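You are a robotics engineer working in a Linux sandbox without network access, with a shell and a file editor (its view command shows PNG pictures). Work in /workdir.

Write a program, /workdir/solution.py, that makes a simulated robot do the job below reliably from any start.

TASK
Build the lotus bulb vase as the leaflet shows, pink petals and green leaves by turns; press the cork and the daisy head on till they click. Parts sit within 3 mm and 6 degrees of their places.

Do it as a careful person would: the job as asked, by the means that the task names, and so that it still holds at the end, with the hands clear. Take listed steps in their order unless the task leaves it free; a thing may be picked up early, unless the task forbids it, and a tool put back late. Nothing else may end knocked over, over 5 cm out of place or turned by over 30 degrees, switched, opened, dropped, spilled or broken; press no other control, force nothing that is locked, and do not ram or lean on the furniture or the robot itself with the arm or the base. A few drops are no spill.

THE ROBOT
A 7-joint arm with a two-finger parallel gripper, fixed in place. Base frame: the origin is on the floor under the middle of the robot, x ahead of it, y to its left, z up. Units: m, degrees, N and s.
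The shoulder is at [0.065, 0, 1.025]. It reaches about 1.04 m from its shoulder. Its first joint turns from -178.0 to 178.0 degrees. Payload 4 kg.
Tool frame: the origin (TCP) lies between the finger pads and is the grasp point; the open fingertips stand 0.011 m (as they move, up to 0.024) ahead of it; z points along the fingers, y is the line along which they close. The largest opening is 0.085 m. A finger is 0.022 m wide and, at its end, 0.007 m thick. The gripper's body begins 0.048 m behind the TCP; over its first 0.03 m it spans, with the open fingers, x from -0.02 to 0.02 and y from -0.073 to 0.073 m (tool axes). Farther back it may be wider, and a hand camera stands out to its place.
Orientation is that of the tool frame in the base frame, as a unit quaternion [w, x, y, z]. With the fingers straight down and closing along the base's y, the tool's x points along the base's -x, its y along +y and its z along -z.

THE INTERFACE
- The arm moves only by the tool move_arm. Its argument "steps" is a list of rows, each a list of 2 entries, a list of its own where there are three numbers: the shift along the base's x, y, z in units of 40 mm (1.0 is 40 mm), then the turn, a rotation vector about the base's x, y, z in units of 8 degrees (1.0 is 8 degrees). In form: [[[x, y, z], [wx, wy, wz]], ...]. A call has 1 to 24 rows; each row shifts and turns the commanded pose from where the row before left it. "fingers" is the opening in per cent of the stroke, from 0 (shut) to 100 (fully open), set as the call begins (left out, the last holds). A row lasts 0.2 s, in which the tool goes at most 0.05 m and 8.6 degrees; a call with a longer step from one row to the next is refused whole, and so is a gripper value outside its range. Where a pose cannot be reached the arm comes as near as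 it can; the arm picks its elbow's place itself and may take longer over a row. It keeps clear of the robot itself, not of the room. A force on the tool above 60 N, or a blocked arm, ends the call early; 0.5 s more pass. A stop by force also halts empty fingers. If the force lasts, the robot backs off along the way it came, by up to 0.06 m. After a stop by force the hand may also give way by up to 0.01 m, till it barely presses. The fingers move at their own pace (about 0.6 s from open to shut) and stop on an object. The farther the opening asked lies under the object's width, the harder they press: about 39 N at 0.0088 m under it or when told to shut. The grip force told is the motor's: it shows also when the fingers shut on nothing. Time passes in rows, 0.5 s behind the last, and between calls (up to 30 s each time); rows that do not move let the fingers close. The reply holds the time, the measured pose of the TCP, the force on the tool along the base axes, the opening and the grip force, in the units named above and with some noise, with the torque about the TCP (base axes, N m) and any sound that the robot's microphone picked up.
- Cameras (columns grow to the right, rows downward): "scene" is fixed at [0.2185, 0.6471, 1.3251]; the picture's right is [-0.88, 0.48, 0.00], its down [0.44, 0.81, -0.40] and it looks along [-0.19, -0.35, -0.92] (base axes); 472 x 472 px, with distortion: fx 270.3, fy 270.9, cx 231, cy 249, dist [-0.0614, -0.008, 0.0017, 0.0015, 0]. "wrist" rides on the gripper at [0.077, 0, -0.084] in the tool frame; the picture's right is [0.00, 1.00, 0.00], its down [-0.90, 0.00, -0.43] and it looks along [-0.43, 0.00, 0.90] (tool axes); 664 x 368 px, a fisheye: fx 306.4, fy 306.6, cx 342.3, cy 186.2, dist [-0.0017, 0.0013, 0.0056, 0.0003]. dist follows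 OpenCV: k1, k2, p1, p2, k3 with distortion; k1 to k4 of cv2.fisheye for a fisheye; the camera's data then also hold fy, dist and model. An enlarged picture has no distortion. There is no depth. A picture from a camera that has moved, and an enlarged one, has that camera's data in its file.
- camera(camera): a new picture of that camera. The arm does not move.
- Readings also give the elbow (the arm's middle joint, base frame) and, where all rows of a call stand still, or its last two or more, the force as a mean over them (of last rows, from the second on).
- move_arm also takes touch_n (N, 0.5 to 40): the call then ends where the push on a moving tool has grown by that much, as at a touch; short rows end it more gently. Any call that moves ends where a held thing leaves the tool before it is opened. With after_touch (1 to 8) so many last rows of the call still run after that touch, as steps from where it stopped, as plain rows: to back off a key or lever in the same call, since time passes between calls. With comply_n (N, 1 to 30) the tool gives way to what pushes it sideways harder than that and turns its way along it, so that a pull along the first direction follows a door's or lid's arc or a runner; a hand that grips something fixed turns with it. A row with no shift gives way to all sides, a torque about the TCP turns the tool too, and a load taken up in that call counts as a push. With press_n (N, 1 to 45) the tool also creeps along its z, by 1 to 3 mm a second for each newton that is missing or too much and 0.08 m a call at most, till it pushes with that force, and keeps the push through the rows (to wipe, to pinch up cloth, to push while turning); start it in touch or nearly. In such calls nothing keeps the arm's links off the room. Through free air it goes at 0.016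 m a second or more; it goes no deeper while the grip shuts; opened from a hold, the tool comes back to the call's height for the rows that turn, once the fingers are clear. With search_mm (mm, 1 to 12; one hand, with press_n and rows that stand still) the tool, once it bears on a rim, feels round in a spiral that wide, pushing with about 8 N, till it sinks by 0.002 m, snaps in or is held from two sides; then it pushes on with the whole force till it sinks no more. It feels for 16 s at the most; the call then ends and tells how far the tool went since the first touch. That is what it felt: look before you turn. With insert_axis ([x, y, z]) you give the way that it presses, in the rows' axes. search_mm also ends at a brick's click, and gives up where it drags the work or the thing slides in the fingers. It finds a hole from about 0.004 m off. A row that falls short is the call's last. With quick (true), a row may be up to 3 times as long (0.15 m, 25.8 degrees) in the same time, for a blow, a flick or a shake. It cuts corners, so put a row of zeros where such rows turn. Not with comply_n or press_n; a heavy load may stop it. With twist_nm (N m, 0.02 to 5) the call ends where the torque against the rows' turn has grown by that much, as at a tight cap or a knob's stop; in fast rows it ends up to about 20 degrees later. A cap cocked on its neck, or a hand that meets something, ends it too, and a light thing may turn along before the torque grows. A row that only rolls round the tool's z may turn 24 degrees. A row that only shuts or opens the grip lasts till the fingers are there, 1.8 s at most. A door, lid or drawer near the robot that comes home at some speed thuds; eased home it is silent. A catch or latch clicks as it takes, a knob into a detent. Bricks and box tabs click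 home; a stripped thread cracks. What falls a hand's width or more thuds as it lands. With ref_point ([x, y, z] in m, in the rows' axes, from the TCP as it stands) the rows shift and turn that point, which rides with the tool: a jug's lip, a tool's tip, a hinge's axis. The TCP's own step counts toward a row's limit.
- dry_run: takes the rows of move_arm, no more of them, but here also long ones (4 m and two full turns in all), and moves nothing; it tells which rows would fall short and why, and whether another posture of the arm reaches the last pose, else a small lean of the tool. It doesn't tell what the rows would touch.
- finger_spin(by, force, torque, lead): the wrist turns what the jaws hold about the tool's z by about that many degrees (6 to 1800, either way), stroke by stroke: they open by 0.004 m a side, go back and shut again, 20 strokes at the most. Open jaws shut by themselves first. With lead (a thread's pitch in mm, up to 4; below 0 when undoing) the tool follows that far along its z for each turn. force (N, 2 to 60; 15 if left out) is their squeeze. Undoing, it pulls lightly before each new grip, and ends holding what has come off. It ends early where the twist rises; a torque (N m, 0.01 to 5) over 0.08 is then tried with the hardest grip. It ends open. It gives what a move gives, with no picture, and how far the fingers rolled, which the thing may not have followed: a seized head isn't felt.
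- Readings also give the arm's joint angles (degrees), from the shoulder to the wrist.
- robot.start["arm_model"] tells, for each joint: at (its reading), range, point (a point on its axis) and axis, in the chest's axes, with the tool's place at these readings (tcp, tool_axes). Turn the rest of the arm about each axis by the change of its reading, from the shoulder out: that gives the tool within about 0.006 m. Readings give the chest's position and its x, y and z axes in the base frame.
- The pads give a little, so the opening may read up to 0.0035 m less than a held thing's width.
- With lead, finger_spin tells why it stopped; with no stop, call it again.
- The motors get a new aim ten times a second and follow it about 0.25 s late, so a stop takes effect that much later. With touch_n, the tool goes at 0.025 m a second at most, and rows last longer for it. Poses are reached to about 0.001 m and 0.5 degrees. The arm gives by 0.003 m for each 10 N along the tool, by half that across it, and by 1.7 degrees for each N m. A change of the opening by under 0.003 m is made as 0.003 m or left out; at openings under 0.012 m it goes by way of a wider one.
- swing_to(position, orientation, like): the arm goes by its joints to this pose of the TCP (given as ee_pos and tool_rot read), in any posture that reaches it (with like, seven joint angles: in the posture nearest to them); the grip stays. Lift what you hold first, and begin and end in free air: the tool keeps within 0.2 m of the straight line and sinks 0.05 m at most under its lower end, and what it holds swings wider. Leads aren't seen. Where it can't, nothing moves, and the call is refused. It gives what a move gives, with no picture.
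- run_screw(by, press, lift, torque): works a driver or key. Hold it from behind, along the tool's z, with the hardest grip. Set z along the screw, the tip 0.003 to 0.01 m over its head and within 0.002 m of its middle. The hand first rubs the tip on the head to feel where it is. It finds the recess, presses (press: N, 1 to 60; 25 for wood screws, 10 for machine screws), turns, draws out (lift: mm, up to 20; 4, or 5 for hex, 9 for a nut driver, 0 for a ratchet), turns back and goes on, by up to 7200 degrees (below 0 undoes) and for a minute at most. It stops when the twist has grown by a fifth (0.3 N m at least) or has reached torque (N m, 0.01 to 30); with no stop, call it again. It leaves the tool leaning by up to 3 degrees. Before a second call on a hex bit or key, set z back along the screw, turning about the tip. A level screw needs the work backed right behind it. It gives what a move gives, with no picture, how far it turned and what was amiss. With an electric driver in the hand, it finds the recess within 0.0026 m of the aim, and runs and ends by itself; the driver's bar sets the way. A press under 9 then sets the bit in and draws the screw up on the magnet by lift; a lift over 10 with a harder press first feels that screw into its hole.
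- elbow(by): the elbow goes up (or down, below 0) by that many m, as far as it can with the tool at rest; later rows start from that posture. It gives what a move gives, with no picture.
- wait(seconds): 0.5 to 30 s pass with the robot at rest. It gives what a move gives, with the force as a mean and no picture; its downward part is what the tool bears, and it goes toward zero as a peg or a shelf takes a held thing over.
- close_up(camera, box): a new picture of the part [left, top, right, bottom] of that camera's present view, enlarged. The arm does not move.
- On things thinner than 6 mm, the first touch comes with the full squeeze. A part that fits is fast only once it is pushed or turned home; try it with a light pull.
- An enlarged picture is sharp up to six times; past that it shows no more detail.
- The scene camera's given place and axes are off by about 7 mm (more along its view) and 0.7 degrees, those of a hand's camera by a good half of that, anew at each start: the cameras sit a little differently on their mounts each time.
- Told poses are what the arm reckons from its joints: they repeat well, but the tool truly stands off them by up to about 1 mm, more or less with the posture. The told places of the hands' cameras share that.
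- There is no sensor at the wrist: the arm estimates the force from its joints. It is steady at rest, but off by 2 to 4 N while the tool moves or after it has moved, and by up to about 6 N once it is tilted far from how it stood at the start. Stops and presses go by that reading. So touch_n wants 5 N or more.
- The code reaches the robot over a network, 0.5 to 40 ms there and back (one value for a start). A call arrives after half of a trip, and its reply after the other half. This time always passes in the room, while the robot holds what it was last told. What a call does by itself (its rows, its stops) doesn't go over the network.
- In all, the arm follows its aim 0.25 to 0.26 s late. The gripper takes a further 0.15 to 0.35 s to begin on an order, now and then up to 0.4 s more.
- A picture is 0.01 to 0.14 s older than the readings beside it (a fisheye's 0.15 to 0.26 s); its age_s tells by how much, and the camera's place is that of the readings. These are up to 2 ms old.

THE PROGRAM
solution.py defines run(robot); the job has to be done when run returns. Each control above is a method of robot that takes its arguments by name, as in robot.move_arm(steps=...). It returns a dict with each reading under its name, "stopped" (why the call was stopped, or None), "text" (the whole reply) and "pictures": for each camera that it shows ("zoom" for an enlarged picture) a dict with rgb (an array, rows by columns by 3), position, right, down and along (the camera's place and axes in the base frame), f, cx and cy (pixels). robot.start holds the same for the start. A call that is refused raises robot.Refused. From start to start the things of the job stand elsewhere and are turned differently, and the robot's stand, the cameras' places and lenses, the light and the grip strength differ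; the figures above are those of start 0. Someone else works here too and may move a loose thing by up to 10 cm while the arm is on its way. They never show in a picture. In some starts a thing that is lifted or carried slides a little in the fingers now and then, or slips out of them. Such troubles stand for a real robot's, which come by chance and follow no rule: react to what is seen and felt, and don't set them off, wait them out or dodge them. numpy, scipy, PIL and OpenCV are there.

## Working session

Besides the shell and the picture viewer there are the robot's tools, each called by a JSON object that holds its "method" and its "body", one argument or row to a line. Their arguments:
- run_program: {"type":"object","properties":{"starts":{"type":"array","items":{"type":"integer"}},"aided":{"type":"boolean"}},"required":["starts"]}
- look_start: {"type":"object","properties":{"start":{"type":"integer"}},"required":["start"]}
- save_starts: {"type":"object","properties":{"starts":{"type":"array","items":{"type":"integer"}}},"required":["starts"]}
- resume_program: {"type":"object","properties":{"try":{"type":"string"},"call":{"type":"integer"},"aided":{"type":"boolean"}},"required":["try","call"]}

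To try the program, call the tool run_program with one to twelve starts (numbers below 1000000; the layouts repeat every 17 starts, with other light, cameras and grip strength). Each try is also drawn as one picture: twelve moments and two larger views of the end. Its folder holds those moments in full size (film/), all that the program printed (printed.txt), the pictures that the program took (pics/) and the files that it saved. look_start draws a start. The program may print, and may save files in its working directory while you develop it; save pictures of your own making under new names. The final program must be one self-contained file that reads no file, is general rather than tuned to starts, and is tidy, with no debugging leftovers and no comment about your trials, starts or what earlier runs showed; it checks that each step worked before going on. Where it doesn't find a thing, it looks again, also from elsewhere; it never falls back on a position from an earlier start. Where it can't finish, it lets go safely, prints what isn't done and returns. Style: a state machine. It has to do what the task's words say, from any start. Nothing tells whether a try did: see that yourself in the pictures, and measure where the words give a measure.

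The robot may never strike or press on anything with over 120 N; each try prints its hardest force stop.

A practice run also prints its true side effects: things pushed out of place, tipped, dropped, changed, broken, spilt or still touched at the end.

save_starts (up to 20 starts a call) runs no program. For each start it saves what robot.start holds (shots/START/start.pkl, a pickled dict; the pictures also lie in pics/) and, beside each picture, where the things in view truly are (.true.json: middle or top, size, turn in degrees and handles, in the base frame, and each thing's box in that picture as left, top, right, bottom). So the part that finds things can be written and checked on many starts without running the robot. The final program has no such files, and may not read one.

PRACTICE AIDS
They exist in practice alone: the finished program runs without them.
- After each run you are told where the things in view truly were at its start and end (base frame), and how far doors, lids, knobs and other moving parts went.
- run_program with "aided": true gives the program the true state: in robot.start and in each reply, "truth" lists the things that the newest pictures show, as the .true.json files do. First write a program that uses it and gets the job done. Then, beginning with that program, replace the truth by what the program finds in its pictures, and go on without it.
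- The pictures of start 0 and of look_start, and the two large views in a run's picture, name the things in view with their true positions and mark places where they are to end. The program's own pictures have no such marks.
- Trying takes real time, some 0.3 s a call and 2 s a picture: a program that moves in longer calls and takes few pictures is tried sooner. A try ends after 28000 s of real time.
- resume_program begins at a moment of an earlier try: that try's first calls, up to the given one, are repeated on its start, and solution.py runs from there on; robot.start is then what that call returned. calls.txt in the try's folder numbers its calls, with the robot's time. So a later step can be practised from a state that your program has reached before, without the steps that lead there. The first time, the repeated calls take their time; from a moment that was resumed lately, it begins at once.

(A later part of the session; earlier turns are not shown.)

View /workdir/runs/065_start125/film.png

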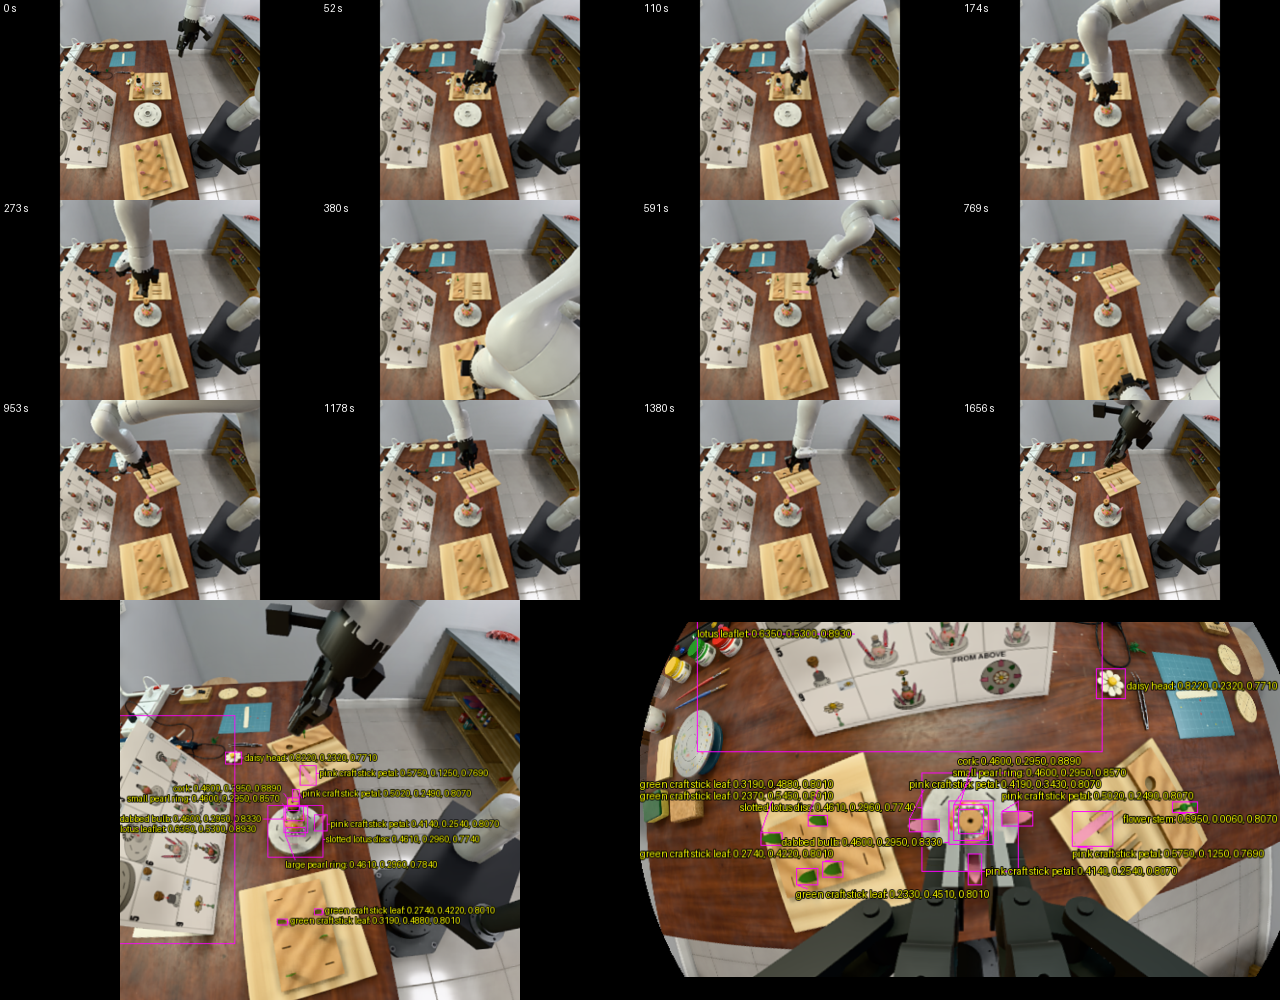

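```bash
cd /workdir && wc -l src/*.py && ls runs | tail -20
```

```text
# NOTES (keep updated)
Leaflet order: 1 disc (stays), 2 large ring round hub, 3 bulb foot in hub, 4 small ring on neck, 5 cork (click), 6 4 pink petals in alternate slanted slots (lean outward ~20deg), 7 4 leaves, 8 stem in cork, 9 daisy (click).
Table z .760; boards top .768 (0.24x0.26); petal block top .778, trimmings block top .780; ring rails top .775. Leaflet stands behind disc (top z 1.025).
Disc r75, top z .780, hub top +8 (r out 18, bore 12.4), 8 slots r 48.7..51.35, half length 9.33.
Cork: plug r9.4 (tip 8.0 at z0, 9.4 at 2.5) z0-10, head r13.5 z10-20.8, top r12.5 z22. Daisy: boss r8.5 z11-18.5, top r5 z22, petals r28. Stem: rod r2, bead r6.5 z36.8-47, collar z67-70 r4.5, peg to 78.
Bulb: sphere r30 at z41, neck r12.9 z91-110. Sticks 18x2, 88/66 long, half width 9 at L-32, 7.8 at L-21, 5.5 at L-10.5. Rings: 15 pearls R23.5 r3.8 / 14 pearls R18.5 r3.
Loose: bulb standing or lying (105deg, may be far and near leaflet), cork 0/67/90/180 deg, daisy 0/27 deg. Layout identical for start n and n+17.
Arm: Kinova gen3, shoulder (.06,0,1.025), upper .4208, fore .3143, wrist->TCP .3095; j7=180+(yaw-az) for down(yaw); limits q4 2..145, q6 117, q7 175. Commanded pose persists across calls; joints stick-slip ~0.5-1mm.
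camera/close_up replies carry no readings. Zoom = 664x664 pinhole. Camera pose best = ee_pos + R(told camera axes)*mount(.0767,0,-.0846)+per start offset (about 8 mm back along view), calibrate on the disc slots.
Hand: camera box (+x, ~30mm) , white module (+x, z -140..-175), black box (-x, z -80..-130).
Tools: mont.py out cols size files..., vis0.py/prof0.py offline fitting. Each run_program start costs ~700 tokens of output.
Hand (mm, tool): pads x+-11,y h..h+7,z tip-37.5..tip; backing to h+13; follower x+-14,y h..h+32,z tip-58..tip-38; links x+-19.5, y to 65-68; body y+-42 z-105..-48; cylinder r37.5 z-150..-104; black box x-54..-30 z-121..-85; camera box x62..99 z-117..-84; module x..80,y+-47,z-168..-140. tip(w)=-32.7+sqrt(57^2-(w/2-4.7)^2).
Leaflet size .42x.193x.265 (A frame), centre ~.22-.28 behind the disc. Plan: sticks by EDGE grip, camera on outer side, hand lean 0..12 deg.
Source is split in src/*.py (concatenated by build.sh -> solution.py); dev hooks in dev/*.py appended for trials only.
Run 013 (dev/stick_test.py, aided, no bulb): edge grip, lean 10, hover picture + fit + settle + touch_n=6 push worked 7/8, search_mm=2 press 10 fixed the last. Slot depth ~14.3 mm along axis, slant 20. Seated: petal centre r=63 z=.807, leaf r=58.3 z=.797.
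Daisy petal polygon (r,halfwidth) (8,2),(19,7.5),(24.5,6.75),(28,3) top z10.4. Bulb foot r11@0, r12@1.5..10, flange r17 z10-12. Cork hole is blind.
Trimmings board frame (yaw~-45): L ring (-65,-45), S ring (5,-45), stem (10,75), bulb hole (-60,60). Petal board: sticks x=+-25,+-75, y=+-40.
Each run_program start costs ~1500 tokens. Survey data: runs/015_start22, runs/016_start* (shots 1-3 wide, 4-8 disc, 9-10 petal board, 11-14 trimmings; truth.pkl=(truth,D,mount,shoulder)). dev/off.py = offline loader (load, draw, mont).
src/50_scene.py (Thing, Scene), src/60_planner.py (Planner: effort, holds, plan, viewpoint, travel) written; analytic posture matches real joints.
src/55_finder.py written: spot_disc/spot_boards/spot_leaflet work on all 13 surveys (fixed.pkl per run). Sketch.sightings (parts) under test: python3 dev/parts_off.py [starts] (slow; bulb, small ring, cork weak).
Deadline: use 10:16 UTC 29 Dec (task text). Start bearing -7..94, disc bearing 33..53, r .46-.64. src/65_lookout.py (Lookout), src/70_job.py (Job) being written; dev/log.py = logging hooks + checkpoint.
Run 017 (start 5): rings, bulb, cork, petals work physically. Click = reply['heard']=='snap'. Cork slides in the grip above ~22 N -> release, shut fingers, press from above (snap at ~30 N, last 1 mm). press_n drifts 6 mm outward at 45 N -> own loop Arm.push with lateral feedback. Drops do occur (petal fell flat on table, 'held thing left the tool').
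ck.sh MORE RUN:CALL... [dev files] builds a resume build (stops after MORE parts).
   161 src/10_geometry.py
   166 src/20_arm.py
   217 src/30_camera.py
   346 src/40_shapes.py
   148 src/50_scene.py
   259 src/55_finder.py
   252 src/60_planner.py
   242 src/65_lookout.py
   503 src/70_job.py
  2294 total
061_start109
061_start110
061_start111
061_start112
062_start102
062_start108
063_start102
064_start102
065_start113
065_start114
065_start115
065_start116
065_start117
065_start118
065_start119
065_start120
065_start121
065_start125
065_start126
065_start143
```

```bash
cd /workdir && cat src/70_job.py
```

```text
# --------------------------------------------------------------------------------------- job

# What a part is fitted to, its seats in that thing's frame, how far it slides in, how far short of the seat it may
# be let go, how far aside it is held so that the camera sees past it, whether it clicks, and the push (N) that gets it on.
Fitting = namedtuple("Fitting", "base seats entry spare aside clicks force", defaults=[0.0, 0.0, False, 0.0])

FITTINGS = {
    "large ring": Fitting("disc", [frame(origin=4 * MM * UP)], 8 * MM, spare=0.5 * MM),
    "bulb": Fitting("disc", [frame(origin=-2 * MM * UP)], 10 * MM),
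    "small ring": Fitting("bulb", [frame(origin=79.5 * MM * UP)], 34 * MM, spare=0.7 * MM),
    "cork": Fitting("bulb", [frame(origin=100 * MM * UP)], 10 * MM, spare=MM, aside=0.015, clicks=True),
    "petal": Fitting("disc", DISC.seats[0::2], Disc.SLOT_DEPTH),
    "leaf": Fitting("disc", DISC.seats[1::2], Disc.SLOT_DEPTH),
    "stem": Fitting("cork", [frame(origin=4 * MM * UP)], 18 * MM),
    "daisy": Fitting("stem", [frame(origin=70 * MM * UP)], 8 * MM, spare=3 * MM, aside=0.03, clicks=True, force=35.0),
}


class Job:
    """The state machine.  Each state is a method that returns the next state, or None at the end.

    survey -> choose -> (locate) -> approach -> grasp -> carry -> insert -> (straighten) -> release -> check -> accept -> choose

    `accept` first sends a part that has not clicked to `press`, and a leaning daisy to `centre`.  A part that can't be
    fitted as it lies is taken to a stopover (`set_down`), and from there taken anew.  After a setback `recover` goes on
    with find_disc, drag, back_out (-> put_down) or stand_back, and with give_up when its patience is used up.
    """
    HOVER, RIM, SQUEEZE, PRESS, PATIENCE = 14 * MM, 2.3 * MM, 9 * MM, 53.0, 30
    OFFSETS = np.array(list(product(np.linspace(-3.6, 3.6, 25), repeat=2))) * MM
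    NUDGES = np.r_[1.5 * heading(np.arange(0, 360, 60)), 3 * heading(np.arange(0, 360, 30))] * MM

    def __init__(self, robot):
        self.arm = Arm(robot)
        self.camera, self.scene = Camera(self.arm), Scene(table=self.arm.pose[2, 3] - 0.2)
        self.planner = Planner(self.arm, self.camera, self.scene)
        self.lookout = Lookout(self.planner)
        self.seated, self.once_seated = {}, set()
        self.setbacks, self.back_outs, self.centrings = Counter(), 0, 0
        self.part = self.plan = self.held = None

    # ---- what is where

    @property
    def fitting(self):
        return FITTINGS[self.part.name]

    def waiting(self):
        return [part for part in self.scene.parts if part not in self.seated]

    def free_seats(self, name):
        fitting = FITTINGS[name]
        base = next(thing for thing in [self.scene.disc] + self.scene.parts if thing.name == fitting.base)
        taken = [berth.seat for part, berth in self.seated.items() if part.name == name]
        return [Berth(base, local, fitting.entry, fitting.spare, seat) for seat, local in enumerate(fitting.seats)
                if seat not in taken and base.pose is not None]

    def in_turn(self, state):
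        """This state, unless an earlier part has to be fitted again first."""
        return state if self.waiting()[0].name == self.part.name else self.choose

    def stopovers(self):
        return (self.planner.stick_stands if isinstance(self.part.shape, Stick) else self.planner.resting_places)(self.part)

    def nearest_seat(self, pose):
        return min(self.free_seats(self.part.name), key=lambda berth: length(origin(berth.pose) - origin(pose)))

    def in_seat(self):
        """Whether the part sits in a seat; one that has to click may still stand a little proud."""
        seat, pose = self.nearest_seat(self.part.pose).pose, self.part.pose
        distance, angle = gap(self.part.shape.twin(seat, pose), pose)
        return distance < (7 * MM if self.fitting.clicks else 3 * MM) and angle < 6.5

    def sag(self):
        """How far the daisy's boss stands aside from the cork's axis."""
        stem = self.nearest_seat(self.part.pose).base
        return (self.part.shape.middle(self.part.pose) - origin(self.seated[stem].pose)) * [1, 1, 0]

    @staticmethod
    def likely_poses(shape, seat):
        """The ways in which a part may sit in its seat: sticks and the stem have play, and lean."""
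        if isinstance(shape, Stick):
            return [seat @ frame(turn([1, 0, 0], lean)) for lean in (-3, 3)]
        if shape not in (STEM, DAISY):
            return [seat]
        foot = inverse(FITTINGS["daisy"].seats[0]) if shape is DAISY else frame()
        return [seat] + [seat @ foot @ frame(turn(heading(way), 2.5)) @ inverse(foot) for way in range(0, 360, 60)]

    def move_along(self, thing, pose):
        """Gives a thing a new pose, and with it everything that is fitted to it."""
        for part, berth in self.seated.items():
            if berth.base is thing:
                self.move_along(part, pose @ inverse(thing.pose) @ part.pose)
        thing.pose = pose

    def unseat(self, part):
        """Takes a part, and all that was fitted to it, off the list of what is done."""
        for other in [other for other, berth in self.seated.items() if berth.base is part]:
            self.unseat(other)
        del self.seated[part]
        part.forget()

    def measure_seated(self, part):
        guesses, slack = [part.pose], (0.5, 0.5, 0.5, 0.3, 0.3, 0.1)
        if part.shape is BULB:
            guesses += [shifted(part.pose, nudge) for nudge in self.NUDGES]
        if part.shape is STEM:
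            guesses, slack = guesses + self.likely_poses(STEM, self.seated[part].pose), (0.3, 0.3, 0.3, 2, 2, 0.1)
        seen = self.lookout.measure(part, guesses, slack)
        return Sighting(seen.merit, seen.pose)

    def sight(self, berth):
        """Measures the things that carry a berth from the lowest up, as far as they are in view; the highest has to show."""
        stack, missing = [berth.base] * (berth.base is not self.scene.ground), []
        while stack and stack[0] in self.seated:
            stack.insert(0, self.seated[stack[0]].base)
        for base in stack:
            if base not in self.seated:
                seen = self.lookout.measure_base(base, origin(base.pose if base is self.scene.disc else berth.pose))
            elif self.lookout.in_view(base) > 0.2:
                seen = self.measure_seated(base)
            else:
                continue
            missing = [] if seen.merit > 0.4 else missing + [base]
            if not missing:
                self.move_along(base, seen.pose)
        if missing and missing[0] in self.seated and self.back_outs:
            self.unseat(missing[0])
            raise Setback(f"the {missing[0].name} has come out")
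        if missing:
            raise (Setback if missing[0] in self.scene.boards else DiscMoved)(f"the {missing[0].name} is not where it was")

    def target(self):
        return self.part.shape.twin(self.plan.berth.pose, self.plan.release @ self.held)

    def hand_for(self, short, aside=(0, 0)):
        """The hand's pose that holds the part this far short of its berth."""
        return shifted(self.target() @ frame(origin=[*aside, 0]), short * self.plan.berth.way_out) @ inverse(self.held)

    def hover(self):
        """The hand's pose over the berth, just high enough for the camera to see all of the held part."""
        hands = [self.hand_for(self.plan.berth.entry + self.HOVER + higher) for higher in (0, 0.02, 0.04, 0.06)]
        hands = [shifted(hand, -self.fitting.aside * unit(hand[:3, 0] * [1, 1, 0])) for hand in hands]
        screen, points = self.scene.screen(self.part), place(self.held, self.part.shape.balls[:, :3])
        return min(hands, key=lambda hand: (self.arm.ease(hand) < 0, screen(place(hand, points), origin(hand @ self.camera.mount)).sum()))

    def offset(self):
        """Where the held part is, seen from its berth."""
        return origin(inverse(self.target()) @ self.arm.pose @ self.held)

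    def holding(self):
        return self.held is not None and self.arm.opening > self.plan.grip.width - self.SQUEEZE + 2.5 * MM

    def hold_on(self):
        if not self.holding():
            raise Setback(f"the {self.part.name} slipped out")

    def replan(self, seats):
        """Chooses anew where to take the held part."""
        self.plan = self.planner.plan(self.part, seats, self.stopovers, Grip(inverse(self.held), self.plan.grip.width, 0.0))

    def bring(self, hand):
        if self.holding():
            self.planner.travel(hand, (self.part,), place_balls(self.held, self.part.shape.balls))
        else:
            self.planner.travel(hand)

    # ---- states

    def survey(self):
        arm = self.arm
        arm.unfold(self.lookout.perch(azimuth(origin(arm.pose) - arm.shoulder)))
        arm.raise_elbow()
        self.lookout.survey()
        return self.choose

    def choose(self):
        waiting = self.waiting()
        if not waiting:
            return self.leave
        alike = [part for part in waiting if part.name == waiting[0].name]
        self.part = min(alike, key=lambda part: (self.setbacks[part] // 10, part.last is None, part.pose is None))
        self.arm.clicked = self.part in self.once_seated
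        return self.approach if self.part.pose is not None else self.locate

    def locate(self):
        """Looks for the part where it may be; one that was lost over its seat may have fallen in."""
        part, leads = self.part, []
        if part.last is not None:
            seat, leads = self.nearest_seat(part.last).pose, [[part.last]]
            if length((origin(seat) - origin(part.last))[:2]) < 0.045:
                spun = [seat @ yawed(angle) for angle in part.shape.spins[1:]]
                leads.insert(0, self.likely_poses(part.shape, seat) + spun + [part.last])
        self.lookout.search(part, leads)
        return self.accept if self.in_seat() else self.choose

    def approach(self):
        part, planner = self.part, self.planner
        for _ in range(4):
            plan = planner.plan(part, self.free_seats(part.name), self.stopovers)
            planner.set_fingers(plan.opening)
            planner.travel(along(plan.hand, -planner.BACK_OFF))
            if not self.lookout.confirm(part):
                planner.failed.append(plan.hand)
                raise Setback(f"the {part.name} is not where it was")
            hand = part.shape.twin(part.pose, plan.hand @ inverse(plan.grip.hand)) @ plan.grip.hand
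            distance, angle = gap(hand, plan.hand)
            if distance < 8 * MM and angle < 10 and np.isfinite(planner.effort(hand[None], (plan.opening,), (part,), least=-MM)[0]):
                self.plan = plan._replace(hand=hand)
                return self.grasp
        raise Setback(f"the {part.name} looks different each time")

    def grasp(self):
        arm, part, hand, grip = self.arm, self.part, self.plan.hand, self.plan.grip
        arm.follow([along(hand, -0.035), along(hand, -0.022)], step=0.01)
        arm.follow([along(hand, -3 * MM)], step=4 * MM, touch_n=7)
        if not arm.stopped:
            arm.settle(along(hand, -3 * MM), -axis_of(hand), 0.5 * MM)
            arm.follow([hand], step=1.5 * MM, touch_n=7)
        if gap(arm.pose, hand)[0] > 2 * MM:
            self.planner.failed.append(hand)
            raise Setback(f"the fingers met something on the way to the {part.name}")
        if grip.sink.any():
            arm.follow([hand @ frame(origin=grip.sink)], step=1.5 * MM)
        arm.grip(grip.width - self.SQUEEZE)
        if abs(arm.opening - grip.width + MM) > 4 * MM:
            self.planner.failed.append(hand)
            raise Setback(f"the fingers missed the {part.name}")
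        held = inverse(arm.pose) @ part.pose
        self.held = shifted(held, [0, -place(held, origin(grip.hand)[2] * UP)[1], 0])
        arm.clicked, self.back_outs = False, 0
        self.once_seated.discard(part)
        way = axis_of(part.pose) if tilt_of(part.pose) < 30 else UP
        if not arm.follow([shifted(arm.aim, 0.024 * way)], step=4 * MM):
            raise Setback(f"the {part.name} did not come along")
        return self.carry

    def carry(self):
        arm, part, berth = self.arm, self.part, self.plan.berth
        self.hold_on()
        self.bring(self.hover())
        seen = self.lookout.measure_held(part, self.held)
        self.hold_on()
        if seen.score > Lookout.PRESENT:
            part.pose, self.held = seen.pose, inverse(arm.pose) @ seen.pose
        elif berth.entry:
            raise Setback(f"the {part.name} does not show in the fingers")
        self.sight(berth)
        if np.isinf(self.planner.effort(self.hand_for(berth.spare)[None], (arm.opening,), (part,), least=-2.5 * MM)[0]):
            raise Setback(f"the {part.name} has turned in the fingers")
        return self.insert if berth.entry else self.set_down

    def set_down(self):
        self.arm.follow([self.hand_for(9 * MM), self.hand_for(-MM)], step=1.5 * MM, touch_n=5)
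        return self.release

    def insert(self):
        """Lowers the part into its berth; where it meets the rim, tries the likeliest spot that is left.

        The stem tips away from a miss, so it gets only a few tries before it is looked at anew.
        """
        arm, berth, back = self.arm, self.plan.berth, self.plan.berth.way_out
        flat = isinstance(self.part.shape, Stick)
        spread = np.array([0.6 if flat else 1.0, 1.0]) * MM
        uphill = -unit(self.target()[2, :2]) * MM * (tilt_of(berth.pose) > 15)
        chances = (1 + length(self.OFFSETS / spread) ** 2 / 4) ** -2.5
        for _ in range(2 if berth.base.shape is STEM else 5 if uphill.any() else 8):
            aside = self.OFFSETS[chances.argmax()] - 0.4 * uphill
            above = self.hand_for(berth.entry + 2 * MM, aside)
            if arm.follow([shifted(above, 3.9 * MM * back), above], step=1.5 * MM, touch_n=9):
                arm.settle(above, back, 0.25 * MM, origin(self.held))
            self.hold_on()
            if arm.stopped:
                raise Setback(f"the {self.part.name} touched too early")
            touches = self.feel_in(aside, uphill)
            if arm.clicked or self.offset()[2] < berth.spare + (4.5 * MM if flat else 2.5 * MM):
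                return self.straighten if berth.base.shape is STEM else self.release
            for touch in touches:
                miss = (self.OFFSETS - touch[:2]) * spread / MM ** 2
                chances *= 1 - 0.9 * np.exp(-length(miss / 0.65) ** 2)
            if self.offset()[2] < berth.entry - self.RIM:
                chances *= np.exp(-length(miss) ** 2)
            arm.follow([shifted(arm.aim, (berth.entry + 4 * MM - self.offset()[2]) * back)], step=2 * MM)
        raise Setback(f"the {self.part.name} does not go in")

    def lower(self, aside, force):
        """Lowers the part over a spot until it touches; returns where it then is."""
        self.arm.follow([self.hand_for(min(self.plan.berth.spare, MM) - 2.5 * MM, aside)], step=MM, touch_n=force)
        self.hold_on()
        return self.offset()

    def try_again(self, force, by=(0, 0), rock=0.0):
        """Lowers the part once more, after a step aside or after rocking it about its foot."""
        foot = frame(origin=3 * MM * UP)
        aside = self.offset()[:2] + by
        self.held = self.held @ foot @ frame(turn([1, 0, 0], rock)) @ inverse(foot)
        self.arm.follow([self.hand_for(self.offset()[2], aside)])
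        return self.lower(aside, force)

    def feel_in(self, aside, uphill):
        """Works the part in at one spot; returns the places where it was held up.

        On the low rim of a slanted slot it steps uphill till the high wall catches it.  A stick that jams is rocked.
        """
        berth, touches = self.plan.berth, [self.lower(aside, 5)]
        rim = berth.entry - self.RIM
        while uphill.any() and touches[-1][2] > rim and len(touches) < 4:
            touches.append(self.try_again(5, by=0.9 * uphill))
        if berth.spare + MM < touches[-1][2] < rim:
            touches.append(self.try_again(6))
        for rocks in ((2, 1.5, 1.5), (-4, -1.5, -1.5)) if isinstance(self.part.shape, Stick) else [[0]]:
            for rock in rocks:
                if not berth.spare + 2 * MM < touches[-1][2] < rim:
                    break
                touches.append(self.try_again(7, rock=rock))
                if touches[-1][2] > touches[-2][2] - 0.7 * MM:
                    break
        if self.fitting.force and not self.arm.clicked:
            self.arm.push(-berth.way_out, self.fitting.force, touches[-1][2] + 4 * MM)
            self.hold_on()
        return touches

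    def straighten(self):
        """Stands the stem upright by the head that is now on it."""
        stem, short = self.plan.berth.base, self.offset()[2]
        stem.pose = level(stem.pose)
        self.arm.follow([self.hand_for(short)], step=0.7 * MM)
        self.arm.follow([shifted(self.arm.aim, origin(self.hand_for(short)) - origin(self.arm.pose))], step=0.7 * MM)
        return self.release

    def release(self):
        self.let_go()
        if self.plan.berth.seat is None:
            self.part.pose = self.part.pose if self.plan.berth.entry else self.scene.laid(self.part.shape, self.part.pose)
            self.setbacks[self.part] += 1
            return self.in_turn(self.approach) if self.setbacks[self.part] <= self.PATIENCE else self.give_up
        return self.check

    def let_go(self):
        arm = self.arm
        if self.held is not None:
            self.part.pose, self.held = arm.pose @ self.held, None
        arm.grip(self.plan.grip.width + self.planner.LET_GO)
        arm.follow([along(arm.aim, -0.01)], step=4 * MM)
        arm.follow([along(arm.aim, 0.01 - self.planner.BACK_OFF)], step=0.012)

    def check(self):
        part, berth = self.part, self.nearest_seat(self.part.pose)
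        self.arm.grip(self.plan.grip.width + 0.02)
        if not self.fitting.clicks:
            self.sight(berth)
        seats = self.likely_poses(part.shape, part.shape.twin(berth.pose, part.pose))
        guesses = [along(seat, proud * MM) for proud in (0, 3, 6, 10) for seat in seats]
        seen = self.lookout.measure(part, guesses, (0.7, 0.7, 1.5, 2, 2, 3))
        part.pose = seen.pose
        if seen.score < Lookout.PRESENT or not self.in_seat():
            raise Setback(f"the {part.name} does not sit as it should")
        return self.accept

    def accept(self):
        if self.fitting.clicks and not self.arm.clicked:
            return self.press
        if self.part.shape is DAISY and length(self.sag()) > 2 * MM and self.centrings < 3:
            return self.centre
        self.seated[self.part] = self.nearest_seat(self.part.pose)
        self.once_seated.add(self.part)
        return self.choose

    def centre(self):
        """Stands a leaning daisy up: the fingers come together round the place where its boss ought to be."""
        arm, planner, grip, sag = self.arm, self.planner, DAISY.grips[0], self.sag()
        self.centrings += 1
        upright = shifted(level(self.part.pose), MM * UP - sag)
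        hand = planner.easiest([upright @ yawed(azimuth(sag) + side) @ grip.hand for side in (-90, 90)], 0.035, (self.part,))
        planner.set_fingers(0.035)
        planner.travel(along(hand, -0.03))
        arm.follow([along(hand, -0.012), hand], step=4 * MM)
        arm.settle(hand, UP, 0.3 * MM)
        arm.grip(grip.width + 4 * MM)
        arm.grip(grip.width + 0.5 * MM)
        self.let_go()
        return self.check

    def press(self):
        """Presses on the part's top with shut fingers."""
        arm, part, planner = self.arm, self.part, self.planner
        top = place(part.pose, part.shape.profile[-1, 1] * UP)
        hand = planner.easiest([hand_at(hand_turn(yaw), top, fingertip(0) + 3 * MM) for yaw in range(0, 360, 15)], 0)
        planner.travel(along(hand, -0.03))
        arm.grip(0)
        arm.follow([along(hand, -0.012), hand], step=4 * MM)
        arm.settle(hand, UP, 0.3 * MM, fingertip(0) * UP)
        arm.push(-UP, self.PRESS, 16 * MM)
        arm.follow([along(hand, -planner.BACK_OFF)], step=0.01)
        if not arm.clicked:
            raise Setback(f"the {part.name} did not click")
        return self.check

    def leave(self):
        if self.scene.disc.pose is not None:
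            self.lookout.overview(azimuth(origin(self.scene.disc.pose) - self.arm.shoulder))

    # ---- setbacks

    def recover(self, state, trouble):
        print(f"Setback: {trouble}")
        self.setbacks[self.part] += {Lost: 11, OutOfGrasp: 3}.get(type(trouble), 1)
        if state in (self.give_up, self.leave):
            return self.leave if state == self.give_up else None
        if self.setbacks[self.part] > self.PATIENCE:
            return self.give_up
        if self.part is None:
            return self.survey
        if isinstance(trouble, DiscMoved):
            return self.find_disc
        if isinstance(trouble, OutOfGrasp) and not self.holding():
            return self.drag
        return self.back_out if self.holding() else self.stand_back

    def find_disc(self):
        """Finds the shoved disc from both sides, past whatever the hand holds: by its rim, and then by its free slots."""
        disc, shots = self.scene.disc, []
        for aside in (-22, 22):
            self.bring(self.lookout.perch(azimuth(origin(disc.pose) - self.arm.shoulder) + aside))
            self.arm.rest()
            shots.append(self.camera.wide())
        shown, pose = spot_rim(shots, disc.pose, 0.2)
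        if shown < 0.45:
            raise Setback("the disc does not show")
        self.move_along(disc, pose)
        shown, pose = self.lookout.measure_base(disc, origin(disc.pose))
        if shown > 0.4:
            self.move_along(disc, pose)
        return self.back_out if self.holding() else self.stand_back

    def drag(self):
        """Drags the part into the open with the shut fingertips."""
        arm, part = self.arm, self.part
        start, end = self.planner.drag(part)
        self.planner.failed.append(start)
        self.planner.set_fingers(0)
        self.planner.travel(shifted(start, 0.015 * UP))
        arm.follow([shifted(start, -6 * MM * UP)], step=1.5 * MM, touch_n=5)
        pressed = shifted(arm.pose, -2.5 * MM * UP)
        arm.follow([pressed], step=1.5 * MM)
        arm.follow([shifted(pressed, origin(end) - origin(start))], step=3 * MM, touch_n=12)
        part.pose = shifted(part.pose, (origin(arm.pose) - origin(start)) * [1, 1, 0])
        arm.follow([shifted(arm.pose, 0.015 * UP)], step=4 * MM)
        return self.stand_back

    def back_out(self):
        """Draws the held part back, and chooses anew where to take it; later on, a stopover, where it is gripped anew."""
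        pose = self.arm.pose @ self.held
        self.arm.follow([shifted(self.arm.aim, 0.012 * (axis_of(pose) if tilt_of(pose) < 30 else UP))], step=4 * MM)
        self.planner.failed.append(self.plan.release)
        self.back_outs += 1
        if self.back_outs < 5:
            with suppress(OutOfGrasp):
                self.replan(self.free_seats(self.part.name) if self.back_outs < 3 else [])
                return self.carry
        return self.put_down

    def put_down(self):
        """Sets the held part down in a free spot, however it sits in the fingers."""
        self.bring(self.planner.landing(self.part, self.held))
        self.touch_down()
        return self.stand_back

    def touch_down(self):
        self.arm.follow([shifted(self.arm.aim, (self.scene.table - self.arm.aim[2, 3]) * UP)], step=2 * MM, touch_n=6)
        self.let_go()

    def stand_back(self):
        """Takes the empty hand out of the way, to look for the part again."""
        arm, part = self.arm, self.part
        if self.held is not None:
            part.pose, self.held = self.scene.dropped(part.shape, arm.pose @ self.held), None
        arm.grip(arm.opening + 8 * MM)
        arm.follow([along(arm.aim, -0.03)], step=0.006)
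        arm.grip(max(arm.opening, 0.04))
        part.forget()
        return self.in_turn(self.locate)

    def give_up(self):
        """Sets down what the hand still holds."""
        if self.holding():
            with suppress(Setback):
                self.bring(self.planner.landing(self.part, self.held))
            self.touch_down()
        return self.leave


def run(robot):
    job = Job(robot)
    state = job.survey
    while state is not None:
        try:
            state = state()
        except Exception as trouble:  # whatever goes wrong, the hand has to end clear and empty
            state = job.recover(state, trouble)
    missing = [part.name for part in job.waiting()]
    print("Not done: " + ", ".join(missing) + "." if missing else "The vase is built.")
```

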